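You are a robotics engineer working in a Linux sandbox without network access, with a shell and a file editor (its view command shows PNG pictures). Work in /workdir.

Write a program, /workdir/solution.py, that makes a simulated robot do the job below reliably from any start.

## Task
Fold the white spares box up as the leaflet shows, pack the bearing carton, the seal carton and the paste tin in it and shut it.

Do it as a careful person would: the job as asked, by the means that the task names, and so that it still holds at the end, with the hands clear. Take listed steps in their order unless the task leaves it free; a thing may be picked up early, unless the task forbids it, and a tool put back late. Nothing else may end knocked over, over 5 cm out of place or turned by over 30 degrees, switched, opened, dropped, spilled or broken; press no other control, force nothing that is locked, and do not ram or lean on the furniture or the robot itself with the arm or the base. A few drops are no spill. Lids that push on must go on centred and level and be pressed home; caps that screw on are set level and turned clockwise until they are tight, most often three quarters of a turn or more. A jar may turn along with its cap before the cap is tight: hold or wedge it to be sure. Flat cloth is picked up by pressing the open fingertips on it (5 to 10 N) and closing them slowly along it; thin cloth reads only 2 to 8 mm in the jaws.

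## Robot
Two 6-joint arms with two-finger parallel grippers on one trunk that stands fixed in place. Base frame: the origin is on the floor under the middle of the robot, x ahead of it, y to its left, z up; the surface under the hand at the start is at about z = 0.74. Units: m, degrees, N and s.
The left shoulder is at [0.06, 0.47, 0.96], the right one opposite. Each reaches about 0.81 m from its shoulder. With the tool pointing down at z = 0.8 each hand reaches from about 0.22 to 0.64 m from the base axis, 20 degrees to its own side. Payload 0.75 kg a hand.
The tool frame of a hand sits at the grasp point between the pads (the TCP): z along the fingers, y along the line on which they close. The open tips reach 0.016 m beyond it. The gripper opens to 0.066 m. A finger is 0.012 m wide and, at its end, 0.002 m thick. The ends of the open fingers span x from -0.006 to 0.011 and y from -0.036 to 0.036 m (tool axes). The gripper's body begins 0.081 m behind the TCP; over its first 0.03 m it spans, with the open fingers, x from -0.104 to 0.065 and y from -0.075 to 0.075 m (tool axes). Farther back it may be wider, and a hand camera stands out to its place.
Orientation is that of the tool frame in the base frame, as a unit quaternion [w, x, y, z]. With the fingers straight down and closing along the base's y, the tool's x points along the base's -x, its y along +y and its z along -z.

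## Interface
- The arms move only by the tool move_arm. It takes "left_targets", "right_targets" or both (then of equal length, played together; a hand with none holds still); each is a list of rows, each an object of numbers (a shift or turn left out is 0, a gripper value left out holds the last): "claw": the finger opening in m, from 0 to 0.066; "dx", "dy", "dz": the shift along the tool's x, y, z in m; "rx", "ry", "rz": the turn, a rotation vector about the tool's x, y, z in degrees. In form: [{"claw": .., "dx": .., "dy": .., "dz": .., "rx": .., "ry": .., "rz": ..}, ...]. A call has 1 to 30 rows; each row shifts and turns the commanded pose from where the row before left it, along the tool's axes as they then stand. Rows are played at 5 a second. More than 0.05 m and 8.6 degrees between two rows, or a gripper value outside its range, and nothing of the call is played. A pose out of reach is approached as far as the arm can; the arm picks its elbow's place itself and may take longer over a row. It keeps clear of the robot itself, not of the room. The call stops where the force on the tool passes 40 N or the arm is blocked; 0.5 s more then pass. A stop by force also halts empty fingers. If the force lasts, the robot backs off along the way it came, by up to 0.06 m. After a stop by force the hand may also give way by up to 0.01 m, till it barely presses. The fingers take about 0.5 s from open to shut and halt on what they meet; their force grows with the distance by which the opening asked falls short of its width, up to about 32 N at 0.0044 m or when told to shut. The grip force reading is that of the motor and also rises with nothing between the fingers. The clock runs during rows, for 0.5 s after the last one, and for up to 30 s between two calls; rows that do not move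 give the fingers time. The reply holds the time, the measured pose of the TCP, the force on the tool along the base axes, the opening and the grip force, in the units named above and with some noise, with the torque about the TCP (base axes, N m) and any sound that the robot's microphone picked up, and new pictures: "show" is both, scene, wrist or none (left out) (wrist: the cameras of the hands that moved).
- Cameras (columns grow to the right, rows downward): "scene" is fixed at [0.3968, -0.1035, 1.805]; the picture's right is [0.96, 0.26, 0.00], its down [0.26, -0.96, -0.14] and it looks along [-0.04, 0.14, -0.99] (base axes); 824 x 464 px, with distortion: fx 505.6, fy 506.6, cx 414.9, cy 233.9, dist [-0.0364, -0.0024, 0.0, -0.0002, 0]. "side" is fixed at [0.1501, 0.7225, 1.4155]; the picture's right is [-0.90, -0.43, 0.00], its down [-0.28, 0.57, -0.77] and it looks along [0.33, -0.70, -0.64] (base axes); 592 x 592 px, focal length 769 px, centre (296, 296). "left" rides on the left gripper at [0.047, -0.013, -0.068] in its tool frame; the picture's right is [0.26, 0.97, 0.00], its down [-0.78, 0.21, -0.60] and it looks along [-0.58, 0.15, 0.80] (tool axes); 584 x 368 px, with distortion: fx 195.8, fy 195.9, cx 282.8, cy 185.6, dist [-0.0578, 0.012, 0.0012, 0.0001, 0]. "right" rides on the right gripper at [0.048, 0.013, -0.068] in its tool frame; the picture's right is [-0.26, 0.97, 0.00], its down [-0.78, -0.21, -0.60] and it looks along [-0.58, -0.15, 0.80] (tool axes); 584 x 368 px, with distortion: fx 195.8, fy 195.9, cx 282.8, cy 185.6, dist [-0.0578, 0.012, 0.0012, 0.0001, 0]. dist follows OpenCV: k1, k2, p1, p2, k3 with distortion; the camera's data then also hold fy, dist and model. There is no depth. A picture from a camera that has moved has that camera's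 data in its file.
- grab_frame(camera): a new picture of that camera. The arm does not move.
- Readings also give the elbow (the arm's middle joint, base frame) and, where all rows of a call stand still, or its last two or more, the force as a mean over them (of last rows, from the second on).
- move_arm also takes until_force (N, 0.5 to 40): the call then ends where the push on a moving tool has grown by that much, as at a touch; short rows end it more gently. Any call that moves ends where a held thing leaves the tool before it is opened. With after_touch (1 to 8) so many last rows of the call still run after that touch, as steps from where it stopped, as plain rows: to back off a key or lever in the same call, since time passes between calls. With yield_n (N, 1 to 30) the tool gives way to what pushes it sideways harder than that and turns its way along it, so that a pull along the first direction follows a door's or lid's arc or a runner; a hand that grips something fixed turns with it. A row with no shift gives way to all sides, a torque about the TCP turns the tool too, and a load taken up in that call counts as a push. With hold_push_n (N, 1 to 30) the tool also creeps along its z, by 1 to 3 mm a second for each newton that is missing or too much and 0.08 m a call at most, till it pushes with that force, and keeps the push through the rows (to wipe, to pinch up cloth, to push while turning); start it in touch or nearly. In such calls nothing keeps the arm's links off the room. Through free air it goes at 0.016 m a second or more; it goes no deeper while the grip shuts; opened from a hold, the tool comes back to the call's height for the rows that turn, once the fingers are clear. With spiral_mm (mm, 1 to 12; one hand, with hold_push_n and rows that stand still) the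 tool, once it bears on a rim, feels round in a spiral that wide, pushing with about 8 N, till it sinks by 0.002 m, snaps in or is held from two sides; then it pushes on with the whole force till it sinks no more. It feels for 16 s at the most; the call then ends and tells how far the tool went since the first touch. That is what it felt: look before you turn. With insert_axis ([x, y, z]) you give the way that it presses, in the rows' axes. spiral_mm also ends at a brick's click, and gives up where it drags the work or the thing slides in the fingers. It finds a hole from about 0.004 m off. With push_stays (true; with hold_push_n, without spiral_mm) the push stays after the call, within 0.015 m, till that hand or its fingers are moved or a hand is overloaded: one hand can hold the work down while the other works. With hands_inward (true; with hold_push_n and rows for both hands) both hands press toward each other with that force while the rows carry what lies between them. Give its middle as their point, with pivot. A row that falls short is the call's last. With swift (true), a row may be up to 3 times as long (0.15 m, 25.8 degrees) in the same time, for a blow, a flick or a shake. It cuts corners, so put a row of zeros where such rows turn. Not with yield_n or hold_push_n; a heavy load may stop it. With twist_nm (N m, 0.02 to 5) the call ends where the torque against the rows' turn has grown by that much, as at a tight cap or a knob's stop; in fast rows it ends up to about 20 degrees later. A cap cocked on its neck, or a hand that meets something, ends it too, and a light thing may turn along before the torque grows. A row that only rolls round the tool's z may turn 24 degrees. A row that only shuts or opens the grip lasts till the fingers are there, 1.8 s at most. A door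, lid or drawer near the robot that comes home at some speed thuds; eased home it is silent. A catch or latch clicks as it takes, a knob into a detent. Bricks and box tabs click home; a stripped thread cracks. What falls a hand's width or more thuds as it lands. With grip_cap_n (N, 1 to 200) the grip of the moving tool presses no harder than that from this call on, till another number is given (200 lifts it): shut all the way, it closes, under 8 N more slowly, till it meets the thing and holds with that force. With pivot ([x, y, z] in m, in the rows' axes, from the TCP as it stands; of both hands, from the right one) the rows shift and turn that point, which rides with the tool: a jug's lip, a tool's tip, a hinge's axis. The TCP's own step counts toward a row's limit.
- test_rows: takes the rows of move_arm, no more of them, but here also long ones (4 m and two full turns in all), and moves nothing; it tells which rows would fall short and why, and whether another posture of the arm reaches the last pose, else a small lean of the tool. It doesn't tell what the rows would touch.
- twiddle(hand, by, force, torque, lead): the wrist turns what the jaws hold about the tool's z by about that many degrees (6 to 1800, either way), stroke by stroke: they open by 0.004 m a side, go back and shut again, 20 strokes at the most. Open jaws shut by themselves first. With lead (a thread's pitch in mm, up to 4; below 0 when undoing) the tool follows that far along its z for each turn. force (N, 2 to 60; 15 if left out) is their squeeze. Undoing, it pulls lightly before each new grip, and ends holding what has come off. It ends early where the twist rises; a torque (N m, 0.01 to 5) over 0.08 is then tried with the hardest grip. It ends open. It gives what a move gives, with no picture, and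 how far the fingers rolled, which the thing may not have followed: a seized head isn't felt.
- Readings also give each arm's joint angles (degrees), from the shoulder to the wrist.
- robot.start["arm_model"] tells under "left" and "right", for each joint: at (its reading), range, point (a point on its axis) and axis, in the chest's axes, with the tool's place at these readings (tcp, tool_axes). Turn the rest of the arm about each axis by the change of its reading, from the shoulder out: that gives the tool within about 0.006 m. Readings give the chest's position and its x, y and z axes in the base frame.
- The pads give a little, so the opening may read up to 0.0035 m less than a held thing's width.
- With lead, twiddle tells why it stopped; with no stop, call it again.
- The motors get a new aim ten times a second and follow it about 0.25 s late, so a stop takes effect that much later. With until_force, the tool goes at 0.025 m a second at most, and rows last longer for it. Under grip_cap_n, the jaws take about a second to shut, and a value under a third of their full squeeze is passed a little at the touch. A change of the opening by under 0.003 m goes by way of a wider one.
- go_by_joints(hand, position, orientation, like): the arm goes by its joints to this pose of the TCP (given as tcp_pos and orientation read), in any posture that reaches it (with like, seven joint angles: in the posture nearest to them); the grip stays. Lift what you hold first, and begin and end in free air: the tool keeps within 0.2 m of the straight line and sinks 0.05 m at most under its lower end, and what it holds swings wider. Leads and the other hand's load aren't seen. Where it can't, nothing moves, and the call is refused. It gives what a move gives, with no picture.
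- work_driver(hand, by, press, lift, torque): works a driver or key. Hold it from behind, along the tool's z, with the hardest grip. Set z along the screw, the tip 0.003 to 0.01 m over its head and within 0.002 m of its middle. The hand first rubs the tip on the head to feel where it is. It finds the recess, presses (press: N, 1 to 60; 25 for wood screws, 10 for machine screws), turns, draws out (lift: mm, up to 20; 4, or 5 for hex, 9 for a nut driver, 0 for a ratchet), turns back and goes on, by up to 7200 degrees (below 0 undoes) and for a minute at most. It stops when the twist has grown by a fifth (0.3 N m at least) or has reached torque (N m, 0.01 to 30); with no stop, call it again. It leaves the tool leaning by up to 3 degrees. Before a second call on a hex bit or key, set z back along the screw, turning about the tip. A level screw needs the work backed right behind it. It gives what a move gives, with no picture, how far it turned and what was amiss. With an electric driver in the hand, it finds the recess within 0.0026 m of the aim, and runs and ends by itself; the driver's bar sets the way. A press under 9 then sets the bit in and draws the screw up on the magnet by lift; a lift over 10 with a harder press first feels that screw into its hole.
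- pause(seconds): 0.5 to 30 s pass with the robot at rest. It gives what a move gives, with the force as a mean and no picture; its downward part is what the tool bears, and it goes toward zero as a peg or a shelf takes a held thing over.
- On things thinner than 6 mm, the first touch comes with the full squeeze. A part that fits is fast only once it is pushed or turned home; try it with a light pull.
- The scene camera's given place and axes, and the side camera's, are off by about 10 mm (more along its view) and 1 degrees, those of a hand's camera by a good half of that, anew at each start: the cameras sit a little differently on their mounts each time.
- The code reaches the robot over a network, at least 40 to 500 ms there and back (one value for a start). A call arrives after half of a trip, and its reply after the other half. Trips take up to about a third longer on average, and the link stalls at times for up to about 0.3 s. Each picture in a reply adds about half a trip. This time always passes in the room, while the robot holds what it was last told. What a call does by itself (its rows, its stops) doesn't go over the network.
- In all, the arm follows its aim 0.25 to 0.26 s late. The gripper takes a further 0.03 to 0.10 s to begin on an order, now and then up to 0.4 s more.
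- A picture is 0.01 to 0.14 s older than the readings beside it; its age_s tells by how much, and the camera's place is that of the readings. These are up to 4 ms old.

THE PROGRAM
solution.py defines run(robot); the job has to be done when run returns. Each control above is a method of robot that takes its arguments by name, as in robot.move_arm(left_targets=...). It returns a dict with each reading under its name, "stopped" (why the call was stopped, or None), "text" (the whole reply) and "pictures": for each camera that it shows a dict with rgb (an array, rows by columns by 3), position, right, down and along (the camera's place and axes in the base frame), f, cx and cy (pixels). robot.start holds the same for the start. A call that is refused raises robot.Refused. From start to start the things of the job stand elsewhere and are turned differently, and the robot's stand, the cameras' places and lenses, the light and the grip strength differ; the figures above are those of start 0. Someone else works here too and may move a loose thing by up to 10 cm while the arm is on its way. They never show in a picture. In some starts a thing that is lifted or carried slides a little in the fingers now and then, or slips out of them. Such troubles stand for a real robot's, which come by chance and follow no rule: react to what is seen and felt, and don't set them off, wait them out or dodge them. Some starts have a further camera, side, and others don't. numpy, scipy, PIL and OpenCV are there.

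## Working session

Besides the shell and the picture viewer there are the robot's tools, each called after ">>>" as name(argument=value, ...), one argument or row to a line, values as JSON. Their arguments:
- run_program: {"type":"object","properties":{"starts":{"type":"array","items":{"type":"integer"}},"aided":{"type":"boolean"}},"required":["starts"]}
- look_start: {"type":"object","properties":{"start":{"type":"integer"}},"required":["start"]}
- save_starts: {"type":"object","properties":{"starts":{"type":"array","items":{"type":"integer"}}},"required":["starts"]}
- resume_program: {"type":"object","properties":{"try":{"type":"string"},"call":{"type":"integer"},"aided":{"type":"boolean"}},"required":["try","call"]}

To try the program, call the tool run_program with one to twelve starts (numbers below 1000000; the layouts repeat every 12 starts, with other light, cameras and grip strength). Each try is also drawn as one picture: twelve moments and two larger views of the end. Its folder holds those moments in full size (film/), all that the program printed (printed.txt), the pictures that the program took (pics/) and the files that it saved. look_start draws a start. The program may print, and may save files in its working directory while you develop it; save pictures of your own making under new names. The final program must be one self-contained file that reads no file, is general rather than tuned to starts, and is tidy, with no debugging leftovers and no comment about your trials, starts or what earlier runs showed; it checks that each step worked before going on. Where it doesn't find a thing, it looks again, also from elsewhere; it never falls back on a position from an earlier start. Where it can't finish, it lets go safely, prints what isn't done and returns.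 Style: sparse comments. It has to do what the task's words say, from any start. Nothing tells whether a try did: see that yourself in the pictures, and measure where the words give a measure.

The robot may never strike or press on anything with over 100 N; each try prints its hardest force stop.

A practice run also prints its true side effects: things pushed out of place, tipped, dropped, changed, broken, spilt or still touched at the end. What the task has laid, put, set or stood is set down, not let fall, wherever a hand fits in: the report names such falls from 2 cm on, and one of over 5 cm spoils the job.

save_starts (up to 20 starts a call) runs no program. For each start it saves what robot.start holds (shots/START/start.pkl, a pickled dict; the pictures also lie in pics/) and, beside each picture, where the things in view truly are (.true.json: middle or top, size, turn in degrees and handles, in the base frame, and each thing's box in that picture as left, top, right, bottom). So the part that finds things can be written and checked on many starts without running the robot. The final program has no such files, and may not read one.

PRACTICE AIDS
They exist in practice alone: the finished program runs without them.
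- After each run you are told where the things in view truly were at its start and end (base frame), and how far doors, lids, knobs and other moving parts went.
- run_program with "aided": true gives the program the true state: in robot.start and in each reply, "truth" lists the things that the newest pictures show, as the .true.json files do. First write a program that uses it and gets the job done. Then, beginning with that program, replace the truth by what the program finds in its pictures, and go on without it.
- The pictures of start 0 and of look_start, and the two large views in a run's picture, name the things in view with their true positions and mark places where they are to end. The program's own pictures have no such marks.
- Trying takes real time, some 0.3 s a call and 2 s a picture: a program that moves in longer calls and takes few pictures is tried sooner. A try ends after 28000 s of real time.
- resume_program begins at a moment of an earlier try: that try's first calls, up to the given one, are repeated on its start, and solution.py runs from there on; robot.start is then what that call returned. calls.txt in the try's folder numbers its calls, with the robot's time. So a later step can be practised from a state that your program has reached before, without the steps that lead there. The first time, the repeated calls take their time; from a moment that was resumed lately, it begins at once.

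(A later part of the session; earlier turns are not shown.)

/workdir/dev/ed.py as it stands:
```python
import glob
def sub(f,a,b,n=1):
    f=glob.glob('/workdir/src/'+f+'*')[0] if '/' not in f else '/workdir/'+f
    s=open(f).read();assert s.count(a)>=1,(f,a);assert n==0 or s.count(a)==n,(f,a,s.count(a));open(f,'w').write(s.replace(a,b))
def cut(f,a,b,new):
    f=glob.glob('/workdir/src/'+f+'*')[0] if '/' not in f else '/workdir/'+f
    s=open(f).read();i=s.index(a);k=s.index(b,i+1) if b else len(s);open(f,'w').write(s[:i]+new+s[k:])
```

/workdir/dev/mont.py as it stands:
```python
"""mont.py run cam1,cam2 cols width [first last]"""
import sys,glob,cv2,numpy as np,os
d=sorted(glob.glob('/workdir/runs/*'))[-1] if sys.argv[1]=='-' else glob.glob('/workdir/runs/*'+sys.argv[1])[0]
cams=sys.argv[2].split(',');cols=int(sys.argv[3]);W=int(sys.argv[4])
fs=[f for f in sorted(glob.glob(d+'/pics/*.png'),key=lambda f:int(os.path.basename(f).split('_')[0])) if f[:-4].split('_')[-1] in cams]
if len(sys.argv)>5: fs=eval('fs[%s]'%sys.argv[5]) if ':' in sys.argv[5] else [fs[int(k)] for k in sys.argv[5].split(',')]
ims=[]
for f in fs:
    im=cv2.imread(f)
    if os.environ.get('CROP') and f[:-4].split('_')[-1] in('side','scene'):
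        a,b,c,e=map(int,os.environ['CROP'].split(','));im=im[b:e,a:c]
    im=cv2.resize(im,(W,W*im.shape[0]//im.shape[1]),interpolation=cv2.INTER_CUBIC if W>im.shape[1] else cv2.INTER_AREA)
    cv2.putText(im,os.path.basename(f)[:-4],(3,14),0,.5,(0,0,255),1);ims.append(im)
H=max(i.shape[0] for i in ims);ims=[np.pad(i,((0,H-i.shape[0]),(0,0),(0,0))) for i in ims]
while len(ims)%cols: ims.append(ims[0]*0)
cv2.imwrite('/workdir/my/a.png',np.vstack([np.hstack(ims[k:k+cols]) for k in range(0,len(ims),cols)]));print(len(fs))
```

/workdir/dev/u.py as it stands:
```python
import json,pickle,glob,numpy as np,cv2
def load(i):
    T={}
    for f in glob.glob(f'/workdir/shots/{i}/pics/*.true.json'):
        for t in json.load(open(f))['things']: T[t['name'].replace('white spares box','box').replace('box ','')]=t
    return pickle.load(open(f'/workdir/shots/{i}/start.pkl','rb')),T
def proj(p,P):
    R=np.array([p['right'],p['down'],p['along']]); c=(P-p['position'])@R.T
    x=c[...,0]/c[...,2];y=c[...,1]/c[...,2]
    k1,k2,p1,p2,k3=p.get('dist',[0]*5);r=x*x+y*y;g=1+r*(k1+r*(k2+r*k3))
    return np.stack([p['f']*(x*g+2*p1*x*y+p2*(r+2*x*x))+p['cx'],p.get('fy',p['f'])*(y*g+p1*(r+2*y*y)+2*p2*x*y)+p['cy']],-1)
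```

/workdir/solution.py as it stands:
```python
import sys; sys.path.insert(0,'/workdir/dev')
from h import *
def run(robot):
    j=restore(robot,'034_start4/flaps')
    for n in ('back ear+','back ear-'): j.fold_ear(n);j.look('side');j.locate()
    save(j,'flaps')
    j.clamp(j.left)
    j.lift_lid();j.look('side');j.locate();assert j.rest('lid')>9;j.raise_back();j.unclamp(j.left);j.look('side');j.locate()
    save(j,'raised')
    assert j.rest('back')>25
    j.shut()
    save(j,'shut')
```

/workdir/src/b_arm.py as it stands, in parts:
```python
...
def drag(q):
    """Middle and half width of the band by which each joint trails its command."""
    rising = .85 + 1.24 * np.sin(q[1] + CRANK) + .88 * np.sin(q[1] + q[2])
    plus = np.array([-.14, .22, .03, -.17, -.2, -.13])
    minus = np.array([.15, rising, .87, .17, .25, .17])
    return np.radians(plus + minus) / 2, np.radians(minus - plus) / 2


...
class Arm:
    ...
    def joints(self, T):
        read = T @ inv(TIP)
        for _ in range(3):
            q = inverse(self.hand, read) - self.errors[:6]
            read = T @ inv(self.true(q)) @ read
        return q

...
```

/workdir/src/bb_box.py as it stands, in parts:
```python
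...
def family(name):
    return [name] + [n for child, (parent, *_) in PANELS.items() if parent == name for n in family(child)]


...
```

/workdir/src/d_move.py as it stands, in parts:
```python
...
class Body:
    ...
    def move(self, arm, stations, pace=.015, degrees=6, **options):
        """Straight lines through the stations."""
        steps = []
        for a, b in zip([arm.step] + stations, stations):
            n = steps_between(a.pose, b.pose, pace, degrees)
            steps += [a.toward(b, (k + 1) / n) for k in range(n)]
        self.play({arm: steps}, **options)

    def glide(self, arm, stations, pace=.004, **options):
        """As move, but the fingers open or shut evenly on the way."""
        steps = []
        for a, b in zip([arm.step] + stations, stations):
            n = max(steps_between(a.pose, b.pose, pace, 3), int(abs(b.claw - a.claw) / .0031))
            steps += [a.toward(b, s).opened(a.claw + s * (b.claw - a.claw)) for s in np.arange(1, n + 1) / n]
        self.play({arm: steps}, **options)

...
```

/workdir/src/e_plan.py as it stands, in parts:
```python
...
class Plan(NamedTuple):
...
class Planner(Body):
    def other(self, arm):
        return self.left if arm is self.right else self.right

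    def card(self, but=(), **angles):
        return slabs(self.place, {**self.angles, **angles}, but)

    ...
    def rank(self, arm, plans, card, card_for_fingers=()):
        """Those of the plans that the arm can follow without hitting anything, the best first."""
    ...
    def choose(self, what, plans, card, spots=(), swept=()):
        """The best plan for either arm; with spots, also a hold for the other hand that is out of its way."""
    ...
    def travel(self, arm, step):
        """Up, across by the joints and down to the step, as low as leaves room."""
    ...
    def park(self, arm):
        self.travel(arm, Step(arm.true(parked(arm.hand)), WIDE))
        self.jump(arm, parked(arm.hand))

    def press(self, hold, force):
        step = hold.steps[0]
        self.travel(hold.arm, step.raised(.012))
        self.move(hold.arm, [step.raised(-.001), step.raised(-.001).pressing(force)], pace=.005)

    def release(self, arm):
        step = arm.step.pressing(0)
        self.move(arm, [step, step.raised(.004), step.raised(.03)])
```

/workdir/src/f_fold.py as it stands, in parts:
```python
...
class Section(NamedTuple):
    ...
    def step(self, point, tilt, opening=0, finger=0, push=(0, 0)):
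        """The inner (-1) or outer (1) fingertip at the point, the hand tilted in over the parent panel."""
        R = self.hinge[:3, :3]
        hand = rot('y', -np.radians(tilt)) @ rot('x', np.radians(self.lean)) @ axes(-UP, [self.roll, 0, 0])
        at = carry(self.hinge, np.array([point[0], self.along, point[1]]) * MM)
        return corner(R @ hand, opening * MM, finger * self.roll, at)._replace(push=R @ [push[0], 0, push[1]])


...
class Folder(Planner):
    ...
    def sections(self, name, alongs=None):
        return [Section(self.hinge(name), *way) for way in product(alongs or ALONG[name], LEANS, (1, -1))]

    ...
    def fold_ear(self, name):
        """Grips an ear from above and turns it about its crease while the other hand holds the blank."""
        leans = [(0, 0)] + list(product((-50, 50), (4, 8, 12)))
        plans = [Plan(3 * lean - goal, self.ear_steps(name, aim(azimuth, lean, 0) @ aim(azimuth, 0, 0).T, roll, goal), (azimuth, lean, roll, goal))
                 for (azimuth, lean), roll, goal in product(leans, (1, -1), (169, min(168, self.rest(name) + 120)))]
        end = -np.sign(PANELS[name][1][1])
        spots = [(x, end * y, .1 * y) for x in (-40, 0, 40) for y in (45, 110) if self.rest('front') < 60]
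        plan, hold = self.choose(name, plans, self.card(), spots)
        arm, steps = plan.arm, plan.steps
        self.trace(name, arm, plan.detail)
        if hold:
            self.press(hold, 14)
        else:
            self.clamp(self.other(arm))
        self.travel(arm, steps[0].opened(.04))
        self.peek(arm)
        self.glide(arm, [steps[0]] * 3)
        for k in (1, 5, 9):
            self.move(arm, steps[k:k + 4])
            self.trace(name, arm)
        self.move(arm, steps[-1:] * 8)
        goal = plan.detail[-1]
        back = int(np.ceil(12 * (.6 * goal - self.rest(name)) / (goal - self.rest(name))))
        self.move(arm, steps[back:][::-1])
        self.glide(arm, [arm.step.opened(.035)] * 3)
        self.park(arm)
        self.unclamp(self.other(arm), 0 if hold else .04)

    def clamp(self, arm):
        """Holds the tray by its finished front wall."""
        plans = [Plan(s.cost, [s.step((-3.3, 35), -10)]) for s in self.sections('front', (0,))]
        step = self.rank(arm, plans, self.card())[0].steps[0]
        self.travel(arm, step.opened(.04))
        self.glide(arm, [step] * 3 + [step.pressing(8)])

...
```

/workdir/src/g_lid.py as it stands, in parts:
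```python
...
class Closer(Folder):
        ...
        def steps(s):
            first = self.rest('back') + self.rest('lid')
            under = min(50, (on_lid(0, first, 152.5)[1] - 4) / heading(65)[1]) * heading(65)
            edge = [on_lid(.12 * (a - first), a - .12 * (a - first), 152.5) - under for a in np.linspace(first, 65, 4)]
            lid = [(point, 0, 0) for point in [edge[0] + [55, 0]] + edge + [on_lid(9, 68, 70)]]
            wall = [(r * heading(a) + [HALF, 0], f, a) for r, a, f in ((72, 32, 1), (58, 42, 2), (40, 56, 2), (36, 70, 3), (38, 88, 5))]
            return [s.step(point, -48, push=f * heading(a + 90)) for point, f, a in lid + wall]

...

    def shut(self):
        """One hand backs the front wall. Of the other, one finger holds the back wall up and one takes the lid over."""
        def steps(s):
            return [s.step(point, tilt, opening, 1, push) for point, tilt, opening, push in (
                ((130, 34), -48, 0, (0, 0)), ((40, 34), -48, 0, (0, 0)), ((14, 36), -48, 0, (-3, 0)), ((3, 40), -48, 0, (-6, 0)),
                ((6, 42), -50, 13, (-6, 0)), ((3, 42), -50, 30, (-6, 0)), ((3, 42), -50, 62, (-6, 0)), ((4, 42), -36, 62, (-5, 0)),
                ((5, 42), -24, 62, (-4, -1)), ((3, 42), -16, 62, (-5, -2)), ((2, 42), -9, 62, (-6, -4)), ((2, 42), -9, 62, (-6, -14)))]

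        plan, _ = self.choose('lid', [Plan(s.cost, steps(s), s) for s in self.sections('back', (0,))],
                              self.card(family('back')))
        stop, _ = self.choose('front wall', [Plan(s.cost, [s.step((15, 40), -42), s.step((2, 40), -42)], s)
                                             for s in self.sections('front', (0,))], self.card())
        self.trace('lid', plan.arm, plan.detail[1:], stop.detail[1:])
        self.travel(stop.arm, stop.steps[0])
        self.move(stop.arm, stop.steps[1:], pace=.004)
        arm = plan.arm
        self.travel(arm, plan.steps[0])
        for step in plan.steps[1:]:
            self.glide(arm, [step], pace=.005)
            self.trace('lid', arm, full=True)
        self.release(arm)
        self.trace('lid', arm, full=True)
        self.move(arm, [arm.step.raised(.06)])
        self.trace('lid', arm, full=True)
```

```bash
cd /workdir && dev/m | tail -8 && PYTHONPATH=dev python3 - <<'E'
from ed import *
sub('f_',"""        else:
            self.clamp(self.other(arm))
""","""        else:
            hold = self.rank(self.other(arm), [Plan(s.cost, [s.step((-3.3, 53), -40)]) for s in self.sections('front', (-30,))], self.card())[0]
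            self.press(hold, 12)
""")
E
sed -i "s/for n in ('back ear+','back ear-'): j.fold_ear(n);j.look('side');j.locate()/for n in ('back ear+','back ear-'): j.fold_ear(n);j.look('side');j.locate()/" solution.py
N=300 python3 dev/dry.py 2>&1 | grep -E 'ear|lid|Error|Failed' | cut -c1-150 | head -20; rm -f *.ck
```

```text
== /workdir/runs/038_start4
-> shift [-0. 0 0. ] 649 box 414,-12,2 0 t0 Ebn?=84 Ebf?=79 Wn=97 Wf=92 K=98
649 back ear+ right [ 50 4 1 169]: 109 o6 e-3,1,-4 F14 | 138 o4 e-6,1,-7 F17 | 150 o5 e-16,2,-14 F30 | -> shift [-0 -0 -0] 674 box 413,-12,2 -1 t0 Ebn=84 Ebf?=85 Wn=97 Wf=92 K=98
674 back ear- right [ 0 0 1 169]: 111 o4 e0,-3,-6 F10 | [684] stopped in row 8 (right hand): the arm was blocked (hand on the other arm)
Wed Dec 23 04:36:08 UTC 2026
648 back ear+ right [ 50   4   1 169]: 0 o0 e0,0,0 F0 | 0 o0 e0,0,0 F0 | 0 o0 e0,0,0 F0 | 
669 back ear- right [  0   0   1 169]: 0 o0 e0,0,0 F0 | 0 o0 e0,0,0 F0 | 0 o0 e0,0,0 F0 | CHECKPOINT flaps call 690 t 63.20000000000036
694 lid right [ 1 38  1]: 
705 lid right [0 0 1]: 
730 lid right [ 0  0 -1] [0 0 1]: 
```

>>> resume_program(
  try="034_start4",
  call=646,
  aided=true,
)

```text
start 4: the program ran to its end; ended at 1599 s after 120 calls; force stops 0; side effects: spares box front is still touched; spares box lid is still touched; picture: runs/039_start4/film.png
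truly, at the start (base frame, m): white spares box middle [0.407, -0.038, 0.741], turned -168.0 degrees; bearing carton middle [0.426, 0.224, 0.749], turned -112.0 degrees; white spares box inside top [0.408, -0.04, 0.743], turned -168.0 degrees; seal carton middle [0.584, 0.336, 0.749], turned 152.0 degrees; paste tin middle [0.33, 0.27, 0.749], turned -89.0 degrees; white spares box right side middle [0.297, -0.061, 0.741], turned to 0.0 degrees (shut 90.0, open 0.0); white spares box right front ear middle [0.276, 0.044, 0.741], turned to -0.0 degrees (shut 90.0, open 0.0); white spares box front wall middle [0.385, 0.067, 0.741], turned to -0.0 degrees (shut 90.0, open 0.0); white spares box right back ear middle [0.319, -0.165, 0.741], turned to 0.0 degrees (shut 90.0, open 0.0); white spares box wall top middle [0.379, 0.095, 0.741], turned to -0.0 degrees (shut 90.0, open 0.0); white spares box inner wall middle [0.374, 0.123, 0.741], turned to -0.0 degrees (shut 90.0, open 0.0); white spares box back wall middle [0.429, -0.143, 0.741], turned to -0.0 degrees (shut 90.0, open 0.0); white spares box left side middle [0.517, -0.015, 0.741], turned to 0.0 degrees (shut 90.0, open 0.0); white spares box left front ear middle [0.495, 0.09, 0.741], turned to -0.0 degrees (shut 90.0, open 0.0); white spares box right lid wing middle [0.351, -0.267, 0.741], turned to 0.0 degrees (shut 90.0, open 0.0); white spares box left back ear middle [0.539, -0.119, 0.741], turned to 0.0 degrees (shut 90.0, open 0.0)
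truly, at the end (base frame, m): white spares box middle [0.416, -0.005, 0.741], turned -180.0 degrees; bearing carton middle [0.426, 0.224, 0.749], turned -112.0 degrees; white spares box inside top [0.416, -0.006, 0.743], turned -180.0 degrees; seal carton middle [0.584, 0.336, 0.749], turned 152.0 degrees; paste tin middle [0.33, 0.27, 0.749], turned -89.0 degrees; white spares box wall top middle [0.416, 0.074, 0.793], turned to 82.3 degrees (shut 90.0, open 0.0); white spares box front wall middle [0.416, 0.077, 0.767], turned to 89.5 degrees (shut 90.0, open 0.0); white spares box inner wall middle [0.416, 0.07, 0.768], turned to 96.8 degrees (shut 90.0, open 0.0); white spares box lid middle [0.416, -0.052, 0.849], turned to 56.8 degrees (shut 90.0, open 0.0); white spares box lid flap middle [0.416, 0.011, 0.892], turned to 98.3 degrees (shut 90.0, open 0.0); white spares box left lid wing middle [0.497, -0.035, 0.839], turned to 92.3 degrees (shut 90.0, open 0.0); white spares box right lid wing middle [0.336, -0.035, 0.839], turned to 96.9 degrees (shut 90.0, open 0.0); white spares box left side middle [0.502, -0.005, 0.767], turned to 91.2 degrees (shut 90.0, open 0.0); white spares box right side middle [0.33, -0.005, 0.767], turned to 90.6 degrees (shut 90.0, open 0.0); white spares box back wall middle [0.416, -0.094, 0.766], turned to 73.1 degrees (shut 90.0, open 0.0); white spares box left back ear middle [0.473, -0.081, 0.766], turned to 93.0 degrees (shut 90.0, open 0.0)
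truly, parts that move: white spares box right side turns from 90 (shut) to 0 (open) degrees: 0 at the start, 0 to 90.8 on the way, 90.6 at the end; white spares box right front ear turns from 90 (shut) to 0 (open) degrees: -0 at the start, -0 to -0 on the way, -0 at the end; white spares box front wall turns from 90 (shut) to 0 (open) degrees: -0 at the start, -0 to 90.5 on the way, 89.5 at the end; white spares box right back ear turns from 90 (shut) to 0 (open) degrees: 0 at the start, 0 to 164 on the way, 95.3 at the end; white spares box wall top turns from 90 (shut) to 0 (open) degrees: -0 at the start, -0 to 86.2 on the way, 82.3 at the end; white spares box inner wall turns from 90 (shut) to 0 (open) degrees: -0 at the start, -0 to 96.8 on the way, 96.8 at the end; white spares box back wall turns from 90 (shut) to 0 (open) degrees: -0 at the start, -6.5 to 91.3 on the way, 73.1 at the end; white spares box left side turns from 90 (shut) to 0 (open) degrees: 0 at the start, 0 to 91.5 on the way, 91.2 at the end
```

```bash
cd /workdir && dev/m
```

```text
== /workdir/runs/039_start4
-> shift [-0. 0 0. ] 649 box 414,-12,2 0 t0 Ebn?=84 Ebf?=79 Wn=97 Wf=92 K=98
649 back ear+ right [ 50 4 1 169]: 108 o2 e0,-1,-1 F11 | 139 o2 e0,0,-1 F17 | 165 o2 e-3,0,-1 F23 | -> shift [ 0. -0 -0. ] 671 box 414,-12,2 0 t0 Ebn=84 Ebf?=95 Wn=97 Wf=92 K=98
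671 back ear- right [ 0 0 1 169]: 113 o2 e-1,-1,-1 F13 | 141 o2 e0,-2,-2 F18 | 164 o2 e5,-4,-1 F7 | -> shift [0. 0. 0.] 693 box 414,-12,2 0 t0 Ebn=95 Ebf?=95 Wn=97 Wf=92 K=98
CHECKPOINT flaps call 693 t 1454
697 lid right [ 1 38 1]: 
702 box 416,-7,2 1 t1 Ebn?=95 Ebf=95 B=9 L=53 Wn=97 Wf=92 K=97 | err [ 5 -10 0] op 2 g 21 F [-13. -18. 2.]
-> shift [0 4 0. ] 709 box 415,-8,8 0 t5 Ebn=95 Ebf=95 B=-2 L=19 Wn=97 Wf?=92 K=97
709 lid right [0 0 1]: 
714 box 415,-9,11 0 t7 Ebn=95 Ebf?=95 L=22 Wn=97 Wf=92 K=97 | err [ 1 -1 -1] op 0 g 17 F [ 7. 1. -7.]
716 box 415,-9,13 0 t8 Ebn=95 Ebf?=95 B=7 L=44 Wn=97 Wf=92 K=97 | err [ 2 -0 0] op 0 g 16 F [ 1. -2. -5.]
718 box 416,-5,1 1 t0 Ebn=95 Ebf=95 L=74 Wn=97 Wf=92 K=97 | err [ 6. -0 6. ] op 0 g 17 F [-8. -8. 8.]
720 box 418,-1,1 1 t0 Ebn=95 Ebf=95 B=49 L=36 Wn=97 Wf=92 K?=97 | err [ 7 -4. 3] op 0 g 16 F [ -6. -12. 7.]
722 box 418,-1,2 1 t0 Ebn=95 Ebf=95 B=85 L=36 Wn=97 Wf=92 K?=97 | err [ 7 4 11] op 0 g 17 F [-4. -8. 8.]
-> shift [ 1 3 -0. ] 735 box 416,-4,1 0 t0 Ebn?=95 Ebf?=95 B=30 L=31 Wn=97 Wf=92 K=96
CHECKPOINT raised call 735 t 1559
735 lid right [ 0 0 -1] [0 0 1]: 
742 box 416,-6,1 0 t0 Ebn=95 Ebf=95 B=44 L=38 Wn=97 Wf=92 K?=96 | err [ 1. 0 -0] op 0 g 16 F [-6. -5. 4.]
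744 box 420,0,6 0 t3 Ebn=95 Ebf=95 B=80 L=35 Wn=97 Wf=92 K?=96 | err [ 5 4 11] op 0 g 17 F [-6. -9. 13.]
746 box 420,0,6 0 t3 Ebn=95 Ebf=95 B=90 L=36 Wn=97 Wf=92 K?=96 | err [4 2 9] op 0 g 17 F [ -7. -13. 10.]
748 box 418,0,1 -2 t0 Ebn=100 Ebf=100 B=90 L=43 Wn=97 Wf=92 K=96 | err [-0 4 1] op 12 g 0 F [ 6. 1. -6.]
750 box 416,-2,2 -1 t0 Ebn=98 Ebf=98 B=90 L=50 Wn=97 Wf=92 K=96 | err [-3 4 1] op 30 g 1 F [-1. -6. -6.]
752 box 415,-2,2 -1 t0 Ebn=96 Ebf=97 B=90 L=44 Wn=97 Wf=92 K=96 | err [-4 4 0] op 63 g 2 F [ 0. -5. -5.]
754 box 417,-2,2 0 t0 Ebn=96 Ebf=97 B=90 L=57 Wn=97 Wf=92 K=96 | err [-0 4 2] op 62 g 0 F [-0. -3. -5.]
756 box 417,-3,1 0 t0 Ebn=96 Ebf=97 B=90 L=70 Wn=97 Wf=92 K=96 | err [-0 4 3] op 62 g 1 F [-8. -9. 4.]
758 box 419,-1,1 0 t0 Ebn=98 Ebf=98 B=90 L=73 Wn=97 Wf=92 K=98 | err [2 3 7] op 61 g 0 F [-11. -16. 10.]
760 box 422,1,1 0 t0 Ebn=111 Ebf=111 B=91 L=72 Wn=97 Wf=92 K=98 | err [ 5 4 15] op 60 g 0 F [-12. -22. 18.]
762 box 416,-1,1 0 t0 Ebn=109 Ebf=109 B=91 L=91 Wn=97 Wf=92 K=102 | err [-1 3 -4] op 62 g 0 F [ 4. -2. 14.]
764 box 416,-4,1 0 t0 Ebn=95 Ebf=95 B=85 L=69 Wn=96 Wf=92 K=98 | err [-0 1 -0] op 62 g 0 F [ 0. -1. -4.]
766 box 416,-5,1 0 t0 Ebn?=95 Ebf=93 B=73 L=56 Wn=96 Wf=92 K=98 | err [ 0 -0 -1. ] op 62 g 0 F [-1. -0. -5.]
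CHECKPOINT shut call 766 t 1598
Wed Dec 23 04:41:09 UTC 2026
```

```bash
cd /workdir; CROP=60,60,460,400 python3 dev/mont.py - side 4 380 -12:
```

```text
12
```

View /workdir/my/a.png

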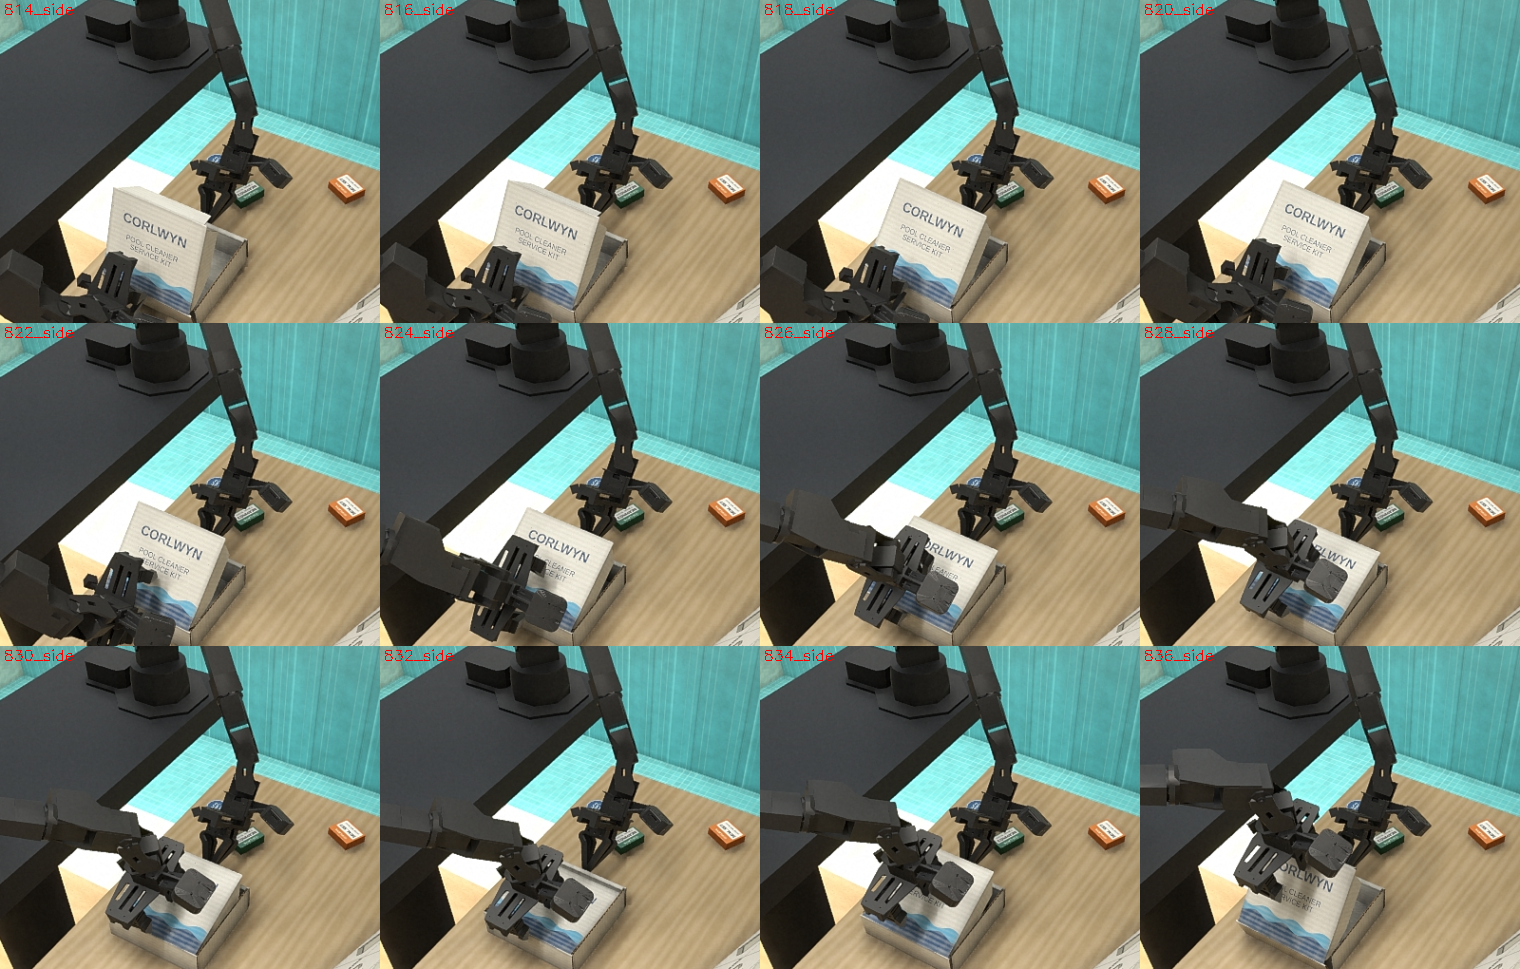

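```bash
cd /workdir; grep . runs/034_start4/log.txt | sed -E 's/ (E..|S.|F|T|I)\??=[0-9.]+//g; s/\.[0-9]//g; s/ +/ /g; s/ e-?[0-9]+,-?[0-9]+,-?[0-9]+ F[0-9]+//g' | cut -c1-220
```

```text
-> shift [0. 0. 0.] 400 box 394,-56,2 -4 t0
[399. -53 -67. ]
400 wing+ right [ 10 -10 -1] 8 [33 47 43]: 0 o48 | 10 o48 | 20 o47 | 30 o46 | 14 o37 | -> shift [-4 2 -1] 414 box 389,-54,2 -6 t0 Wf=13
414 wing+ right [ 10 -10 -1] 22 [47 43 92]: 14 o63 | 32 o60 | 51 o57 | 70 o52 | [423] stopped in row 7 (right hand): the held thing left the tool; the commanded pose is now the measured one
 [424] stopped in row 3 (right hand): the held thing left the tool; the commanded pose is now the measured one
102 o37 | -> shift [-5 1. -0] 430 box 384,-53,2 -6 t0 Wf=53
430 wing+ right [ 10 -10 -1] 36 [ 47 27 131]: 60 o56 | 86 o45 | 99 o40 | 110 o37 | 125 o29 | -> shift [-3 -0 -0] 444 box 380,-53,1 -7 t0 Wf=67
444 wing+ right [ 10 -10 -1] 44 [ 40 7 172]: 76 o56 | 90 o51 | 97 o51 | 108 o47 | 121 o40 | 172 o6 | -> shift [-5. 1. 0.] 459 box 375,-52,2 -7 t0 Wf=93
459 side- left [ 0 0 -1]: 89 o2 | -> shift [38 29 15] 468 box 413,-23,2 8 t0 Wf=93
468 wing- right [-10 0 -1] 8 [33 47 43]: 1 o49 | 10 o48 | 20 o48 | 30 o47 | 38 o44 | -> shift [ 7 1 -0] 482 box 421,-22,2 8 t0 Wn=15 Wf=93
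482 wing- right [-10 0 -1] 23 [47 41 95]: 15 o57 | 31 o55 | 40 o55 | 56 o52 | 73 o48 | [492] stopped in row 3 (right hand): the held thing left the tool; the commanded pose is now the measured one
-> shift [12. 9 3. ] 497 box 433,-13,1 11 t0 Wn=33 Wf=92
497 wing- right [15 0 -1] 30 [ 40 25 124]: 4 o59 | 10 o58 | 17 o46 | 17 o36 | 17 o30 | 17 o21 | -> shift [9. 4. 1.] 512 box 442,-9,2 12 t0 Wn=15 Wf=92
512 wing- right [15 0 -1] 23 [40 46 84]: 15 o58 | 29 o57 | 44 o54 | 59 o51 | 75 o47 | -> shift [6. 1. 0.] 526 box 448,-8,2 12 t0 Wn=26 Wf=92
526 wing- right [-10 0 -1] 27 [ 33 24 117]: 27 o64 | 38 o55 | 53 o51 | 67 o48 | 93 o36 | 112 o22 | -> shift [6. 1. 0.] 541 box 454,-7,1 12 t0 Wn=58 Wf=92
541 wing- right [-10 0 -1] 39 [ 26 8 172]: 64 o56 | 73 o53 | 87 o46 | 92 o45 | 96 o45 | 162 o14 | -> shift [6. 2. 0.] 556 box 460,-5,2 12 t0 Wn=87 Wf=92
556 wing- right [15 0 -1] 44 [ 26 9 172]: 87 o55 | 87 o50 | 91 o50 | 96 o49 | 100 o48 | 172 o10 | -> shift [3. 1. 0.] 571 box 463,-4,2 12 t0 Wn=97 Wf=92
571 side- right [0 0 1]: 89 o2 | -> shift [-48 -18 -11] 580 box 414,-22,2 0 t0 Wn=97 Wf=92
580 tuck right [ 0 0 -1] 8 [33 47 43]: 0 o49 | 11 o49 | 21 o48 | 31 o47 | 39 o45 | -> shift [-1. 3 -0. ] 594 box 413,-18,2 0 t0 Wn=97 Wf=92 K=15
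594 tuck right [0 0 1] 22 [47 42 94]: 15 o61 | 33 o57 | 52 o53 | 70 o49 | 102 o35 | [605] stopped in row 1 (right hand): the held thing left the tool; the commanded pose is now the measured one
-> shift [2. 4. 0.] 611 box 415,-14,2 0 t0 Wn=97 Wf=92 K=45
611 tuck right [0 0 1] 31 [ 47 24 131]: 53 o57 | 76 o48 | 97 o38 | 113 o32 | 120 o30 | 143 o18 | -> shift [1. 2. 0.] 628 box 416,-12,2 0 t0 Wn=97 Wf=92 K=74
628 tuck right [0 0 1] 44 [ 40 7 172]: 81 o53 | 92 o51 | 100 o50 | 106 o48 | 120 o41 | [639] stopped in row 12 (right hand): the held thing left the tool; the commanded pose is now the measured one
172 o0 | -> shift [-2. -0. 0.] 646 box 414,-12,2 0 t0 Wn=97 Wf=92 K=98
CHECKPOINT flaps call 646 t 1360
```

```bash
cd /workdir && PYTHONPATH=dev python3 - <<'E'
from ed import *
cut('g_',"    def shut(self):",None,'''    def shut(self):
        """One hand backs the front wall, then steers the tuck in. The other holds the back wall up and takes the lid over."""
        def over(s):
            return [s.step(point, tilt, opening, 1, push) for point, tilt, opening, push in (
                ((130, 34), -48, 0, (0, 0)), ((40, 34), -48, 0, (0, 0)), ((14, 34), -48, 0, (-3, 0)), ((3, 36), -48, 0, (-5, 0)),
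                ((4, 40), -50, 62, (-5, 0)), ((4, 42), -28, 62, (-4, 0)), ((6, 42), -28, 62, (0, 0)),
                ((4, 42), -20, 62, (-4, -2)), ((3, 42), -13, 62, (-5, -5)), ((2, 42), -9, 62, (-4, -10)))]

        def steer(s):
            return [s.step(point, -40, push=push) for point, push in (
                ((15, 40), (0, 0)), ((2, 40), (0, 0)), ((20, 45), (0, 0)), ((20, 80), (0, 0)), ((4, 72), (0, 0)), ((-13, 57), (-4, 0)))]

        plan, _ = self.choose('lid', [Plan(s.cost, over(s), s) for s in self.sections('back', (0,))], self.card(family('back')))
        stop, _ = self.choose('front wall', [Plan(s.cost, steer(s), s) for s in self.sections('front', (0,))], self.card())
        self.trace('lid', plan.arm, plan.detail[1:], stop.detail[1:])
        self.travel(stop.arm, stop.steps[0])
        self.move(stop.arm, stop.steps[1:2], pace=.004)
        arm = plan.arm
        self.travel(arm, plan.steps[0])
        self.glide(arm, plan.steps[1:7], pace=.005)
        self.trace('lid', arm, full=True)
        self.move(stop.arm, stop.steps[2:5], pace=.005)
        self.trace('lid', stop.arm, full=True)
        self.peek(stop.arm)
        self.move(stop.arm, stop.steps[5:], pace=.003)
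        self.trace('lid', stop.arm, full=True)
        for step in plan.steps[7:9]:
            self.glide(arm, [step], pace=.005)
            self.trace('lid', arm, full=True)
        self.move(stop.arm, stop.steps[3:4])
        self.trace('lid', stop.arm, full=True)
        self.glide(arm, plan.steps[9:], pace=.005)
        self.trace('lid', arm, full=True)
        self.release(arm)
        self.park(arm)
        self.park(stop.arm)
        self.trace('lid', arm, full=True)

''')
E
sed -i "s#j=restore(robot,'034_start4/flaps')#j=restore(robot,'034_start4/flaps');j.robot.n-=18#" solution.py
N=300 python3 dev/dry.py 2>&1 | grep -E 'ear|lid|Error|Failed' | cut -c1-150 | head -20; rm -f *.ck
```

```text
630 back ear+ right [ 50   4   1 169]: 0 o0 e0,0,0 F0 | 0 o0 e0,0,0 F0 | 0 o0 e0,0,0 F0 | 
651 back ear- right [  0   0   1 169]: 0 o0 e0,0,0 F0 | 0 o0 e0,0,0 F0 | 0 o0 e0,0,0 F0 | CHECKPOINT flaps call 672 t 63.20000000000036
676 lid right [ 1 38  1]: 
687 lid right [0 0 1]: 
712 lid right [ 0  0 -1] [0 0 1]: 
```

>>> resume_program(
  try="034_start4",
  call=628,
  aided=true,
)

```text
start 4: the program ran to its end; ended at 1564 s after 118 calls; force stops 0; side effects: none; picture: runs/040_start4/film.png
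truly, at the start (base frame, m): white spares box middle [0.407, -0.038, 0.741], turned -168.0 degrees; bearing carton middle [0.426, 0.224, 0.749], turned -112.0 degrees; white spares box inside top [0.408, -0.04, 0.743], turned -168.0 degrees; seal carton middle [0.584, 0.336, 0.749], turned 152.0 degrees; paste tin middle [0.33, 0.27, 0.749], turned -89.0 degrees; white spares box right side middle [0.297, -0.061, 0.741], turned to 0.0 degrees (shut 90.0, open 0.0); white spares box right front ear middle [0.276, 0.044, 0.741], turned to -0.0 degrees (shut 90.0, open 0.0); white spares box front wall middle [0.385, 0.067, 0.741], turned to -0.0 degrees (shut 90.0, open 0.0); white spares box right back ear middle [0.319, -0.165, 0.741], turned to 0.0 degrees (shut 90.0, open 0.0); white spares box wall top middle [0.379, 0.095, 0.741], turned to -0.0 degrees (shut 90.0, open 0.0); white spares box inner wall middle [0.374, 0.123, 0.741], turned to -0.0 degrees (shut 90.0, open 0.0); white spares box back wall middle [0.429, -0.143, 0.741], turned to -0.0 degrees (shut 90.0, open 0.0); white spares box left side middle [0.517, -0.015, 0.741], turned to 0.0 degrees (shut 90.0, open 0.0); white spares box left front ear middle [0.495, 0.09, 0.741], turned to -0.0 degrees (shut 90.0, open 0.0); white spares box right lid wing middle [0.351, -0.267, 0.741], turned to 0.0 degrees (shut 90.0, open 0.0); white spares box left back ear middle [0.539, -0.119, 0.741], turned to 0.0 degrees (shut 90.0, open 0.0)
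truly, at the end (base frame, m): white spares box middle [0.412, 0.005, 0.741], turned -177.0 degrees; bearing carton middle [0.426, 0.224, 0.749], turned -112.0 degrees; white spares box inside top [0.412, 0.004, 0.743], turned -177.0 degrees; seal carton middle [0.584, 0.336, 0.749], turned 152.0 degrees; paste tin middle [0.33, 0.27, 0.749], turned -89.0 degrees; push cap middle [0.4, -0.555, 0.746], turned -90.0 degrees; bumper roller middle [0.355, -0.63, 0.749], turned -90.0 degrees; push cap middle [0.49, -0.555, 0.746], turned -90.0 degrees; axle nut middle [0.445, -0.615, 0.747], turned -90.0 degrees; white spares box lid flap middle [0.417, -0.087, 0.938], turned to 74.0 degrees (shut 90.0, open 0.0); axle spacer middle [0.355, -0.705, 0.744], turned -90.0 degrees; white spares box lid middle [0.419, -0.109, 0.856], turned to 43.4 degrees (shut 90.0, open 0.0); white spares box right lid wing middle [0.338, -0.094, 0.859], turned to 96.9 degrees (shut 90.0, open 0.0); sealed bearing middle [0.445, -0.69, 0.744], turned -90.0 degrees; drive wheel middle [0.56, -0.65, 0.761], turned -90.0 degrees; white spares box left lid wing middle [0.499, -0.085, 0.859], turned to 91.8 degrees (shut 90.0, open 0.0)
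truly, parts that move: white spares box right side turns from 90 (shut) to 0 (open) degrees: 0 at the start, 0 to 90.3 on the way, 90 at the end; white spares box right front ear turns from 90 (shut) to 0 (open) degrees: -0 at the start, -0 to -0 on the way, -0 at the end; white spares box front wall turns from 90 (shut) to 0 (open) degrees: -0 at the start, -0 to 90.6 on the way, 89.5 at the end; white spares box right back ear turns from 90 (shut) to 0 (open) degrees: 0 at the start, 0 to 164 on the way, 95.2 at the end; white spares box wall top turns from 90 (shut) to 0 (open) degrees: -0 at the start, -0 to 86.5 on the way, 83.9 at the end; white spares box inner wall turns from 90 (shut) to 0 (open) degrees: -0 at the start, -0 to 95.2 on the way, 95.2 at the end; white spares box back wall turns from 90 (shut) to 0 (open) degrees: -0 at the start, -7.5 to 91.7 on the way, 85.2 at the end; white spares box left side turns from 90 (shut) to 0 (open) degrees: 0 at the start, 0 to 91.5 on the way, 91 at the end
```

```bash
cd /workdir && dev/m
```

```text
== /workdir/runs/040_start4
-> shift [2. 0 0. ] 649 box 416,-12,2 0 t0 Ebn?=84 Ebf?=79 Wn=97 Wf=92 K=74
631 back ear+ right [ 50 4 1 169]: 108 o2 e-2,-1,-4 F16 | 137 o3 e-3,-1,-4 F17 | 163 o3 e-6,0,-4 F26 | -> shift [ 0. -0 -0. ] 653 box 416,-12,2 0 t0 Ebn=84 Ebf?=94 Wn=97 Wf=92 K=74
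653 back ear- right [ 0 0 1 169]: 112 o2 e1,0,-2 F13 | 141 o2 e0,0,-2 F3 | 164 o2 e4,-1,-2 F21 | -> shift [-0 -1. -0] 675 box 416,-13,2 0 t0 Ebn=95 Ebf?=94 Wn=97 Wf=92 K=74
CHECKPOINT flaps call 675 t 1406
679 lid right [ 1 38 1]: 
684 box 417,-10,3 1 t1 Ebn?=95 Ebf=94 B=8 L=54 Wn=97 Wf=92 K=74 | err [ 6 -9 0] op 2 g 21 F [-11. -18. 2.]
-> shift [0. 3 0] 691 box 416,-10,10 0 t6 Ebn=95 Ebf=94 B=-2 L=20 Wn=97 Wf?=91 K=74
691 lid right [0 0 1]: 
696 box 416,-11,12 0 t7 Ebn=95 Ebf?=94 L=22 Wn=97 Wf=91 K=74 | err [ 1 -0 -0] op 0 g 15 F [ 6. 1. -6.]
698 box 416,-11,13 0 t8 Ebn=95 Ebf?=94 B=6 L=43 Wn=97 Wf=91 K=74 | err [ 1 -2 -1. ] op 0 g 16 F [-1. -2. -6.]
700 box 416,-7,1 0 t0 Ebn=95 Ebf=94 L=74 Wn=97 Wf=91 K=74 | err [ 5 -0 5] op 0 g 15 F [-6. -7. 9.]
702 box 418,-2,2 0 t0 Ebn=95 Ebf=94 B=46 L=36 Wn=97 Wf=91 K?=74 | err [ 5 -4 2] op 0 g 15 F [ -6. -12. 7.]
704 box 419,0,1 1 t0 Ebn=95 Ebf=94 B=81 L=36 Wn=97 Wf=91 K?=74 | err [ 7 2 10] op 0 g 15 F [-3. -8. 8.]
-> shift [ 0 6 -0] 717 box 417,-4,1 0 t0 Ebn?=95 Ebf?=94 B=29 L=31 Wn=97 Wf=91 K=74
CHECKPOINT raised call 717 t 1512
717 lid right [ 0 0 -1] [0 0 1]: 
725 box 436,11,14 2 t9 Ebn=124 Ebf=124 B=91 L=47 Wn?=97 Wf=91 K=71 | err [ 22 -24 3] op 58 g 0 F [ 7. -17. 2.]
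727 box 432,26,26 0 t1 Ebn=117 Ebf=117 B=91 L=47 Wn?=97 Wf=91 K=71 | err [ 14 26 -11] op 0 g 17 F [-10. 28. 2.]
730 box 436,15,16 -1 t6 Ebn=123 Ebf=122 B=91 L=48 Wn?=97 Wf=91 K=71 | err [ 20 36 -15] op 0 g 16 F [-8. 36. 0.]
732 box 439,17,6 1 t2 Ebn=125 Ebf=125 B=91 L=50 Wn?=97 Wf=91 K=71 | err [ 23 -34 -9] op 56 g 0 F [ -7. -35. 2.]
734 box 430,-2,1 2 t0 Ebn=120 Ebf=120 B=91 L=72 Wn=96 Wf=91 K=82 | err [13 -9. 8] op 58 g 0 F [ -8. -26. 14.]
736 box 414,16,1 3 t0 Ebn=98 Ebf=98 B=90 L=78 Wn=96 Wf=91 K=71 | err [ 0 -0 -1. ] op 0 g 16 F [ 8. -7. -5.]
738 box 413,16,1 3 t0 Ebn=96 Ebf=96 B=90 L=84 Wn=96 Wf=91 K=43 | err [-2 6 2] op 61 g 0 F [-7. -9. 10.]
746 box 412,5,1 3 t0 Ebn?=95 Ebf?=92 B?=85 L=43 Wn=96 Wf=91 K=74 | err [-0 0 2] op 65 g 0 F [ 0. 1. -1.]
CHECKPOINT shut call 746 t 1563
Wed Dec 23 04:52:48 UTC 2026
```

```bash
cd /workdir && CROP=100,130,400,400 python3 dev/mont.py - side 4 380 -8:
```

```text
8
```

View /workdir/my/a.png

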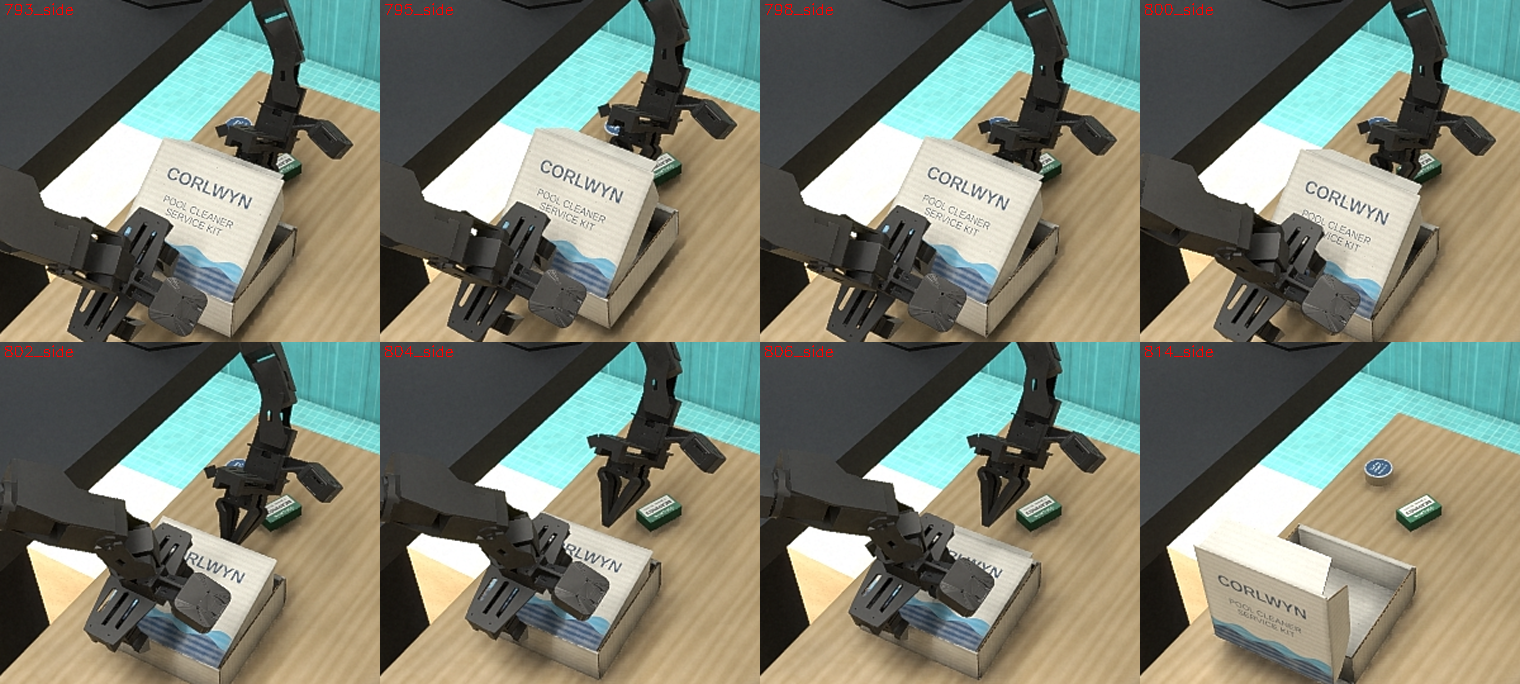

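```bash
cd /workdir && python3 - <<'E'
import sys;sys.path.insert(0,'dev')
from h import *
np.set_printoptions(precision=2)
A=np.loadtxt('runs/039_start4/joints.txt')
for r in A:
    if r[1]<0 and r[0] in(714,716,718,720,722,742,744,746,748,750,752,754,756,758,760,762):
        c,q=r[2:8],r[8:14];m,h=drag(q)
        print(int(r[0]),np.degrees(q).round(),'q-c',np.degrees(q-c),'way',r[20:26].astype(int),'F',r[14:17].round(),'band2',np.degrees([m[1]-h[1],m[1]+h[1]]))
E
```

```text
(no output)
```

```bash
cd /workdir && ls runs/039_start4; python3 - <<'E'
import sys;sys.path.insert(0,'dev')
from h import *
np.set_printoptions(precision=2)
A=np.loadtxt('runs/039_start4/joints.txt')
for r in A:
    if r[1]<0 and r[0]+1 in(714,716,718,720,722,742,744,746,748,750,752,754,756,758,760,762):
        c,q=r[2:8],r[8:14];m,h=drag(q)
        print(int(r[0]),np.degrees(q).round(),'q-c',np.degrees(q-c),'way',r[20:26].astype(int),'F',r[14:17].round(),'band2',np.degrees([m[1]-h[1],m[1]+h[1]]))
E
```

```text
calls.txt
film
film.png
flaps.ck
joints.txt
log.txt
pics
printed.txt
raised.ck
shut.ck
solution.py
713 [  9.  31. 119.  72.  50. 133.] q-c [-0.32  2.39 -0.27  0.05 -0.29 -0.32] way [ 1 -1  1 -1  1  1] F [ 7.  1. -7.] band2 [0.22 2.13]
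715 [ 19.  23. 115.  69.  49. 150.] q-c [-0.16  2.14  0.49 -0.29 -0.09 -0.07] way [ 1 -1 -1 -1 -1  1] F [ 1. -2. -5.] band2 [0.22 2.14]
717 [ 24.  34. 111.  80.  44. 140.] q-c [-0.55 -0.25  0.43 -0.63  0.04  0.32] way [ 1  1 -1  1 -1 -1] F [-8. -8.  8.] band2 [0.22 2.23]
719 [ 28.  37. 107.  81.  41. 143.] q-c [-1.27  0.14  0.73 -0.36  0.17 -0.69] way [ 1  1 -1  1 -1  1] F [ -6. -12.   7.] band2 [0.22 2.29]
721 [ 31.  37. 104.  81.  41. 147.] q-c [-1.07 -0.22  0.06 -0.    0.3  -0.  ] way [ 1  1 -1 -1 -1  1] F [-4. -8.  8.] band2 [0.22 2.33]
741 [ 27.  37. 107.  80.  42. -36.] q-c [-0.08  0.27  0.76 -0.2  -0.05  0.01] way [ 1  1 -1  1 -1  1] F [-6. -5.  4.] band2 [0.22 2.29]
743 [ 30.  37. 103.  80.  41. -33.] q-c [-0.55 -0.57  0.4   0.26  0.28  0.21] way [ 1  1 -1  1 -1  1] F [-6. -9. 13.] band2 [0.22 2.34]
745 [ 31.  38. 102.  79.  41. -30.] q-c [-1.09 -0.32  0.51 -0.31  0.08  0.15] way [ 1  1 -1 -1 -1  1] F [ -7. -13.  10.] band2 [0.22 2.35]
747 [ 31.  38. 103.  81.  42. -32.] q-c [-0.35  2.63 -0.2  -0.44 -0.57  0.53] way [-1 -1  1  1  1 -1] F [ 6.  1. -6.] band2 [0.22 2.35]
749 [ 32.  38. 101.  80.  42. -30.] q-c [-0.59  2.66  0.59 -0.71  0.11  0.18] way [ 1 -1 -1 -1  1  1] F [-1. -6. -6.] band2 [0.22 2.36]
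751 [ 33.  37. 101.  79.  42. -28.] q-c [-0.6   2.78  1.02  0.33  0.02 -0.99] way [ 1 -1 -1 -1  1  1] F [ 0. -5. -5.] band2 [0.22 2.37]
753 [38. 36. 93. 50. 38.  3.] q-c [-0.42  2.49  0.87  0.05  0.01 -0.35] way [ 1 -1 -1 -1 -1  1] F [-0. -3. -5.] band2 [0.22 2.44]
755 [42. 38. 85. 27. 43. 26.] q-c [-0.41  0.06  0.92  0.44 -0.29 -0.45] way [ 1  1 -1 -1  1  1] F [-8. -9.  4.] band2 [0.22 2.52]
757 [44. 40. 78. 16. 50. 37.] q-c [-0.93 -0.59  1.    0.4  -0.06 -1.04] way [ 1  1 -1 -1  1  1] F [-11. -16.  10.] band2 [0.22 2.59]
759 [46. 43. 71.  8. 58. 45.] q-c [-1.11 -1.42  0.54 -0.33  0.57 -0.9 ] way [ 1  1 -1 -1  1  1] F [-12. -22.  18.] band2 [0.22 2.66]
761 [47. 45. 71.  8. 57. 45.] q-c [-0.74 -0.76 -0.42 -0.34  0.22 -0.25] way [ 1  1  1  1 -1  1] F [ 4. -2. 14.] band2 [0.22 2.67]
```

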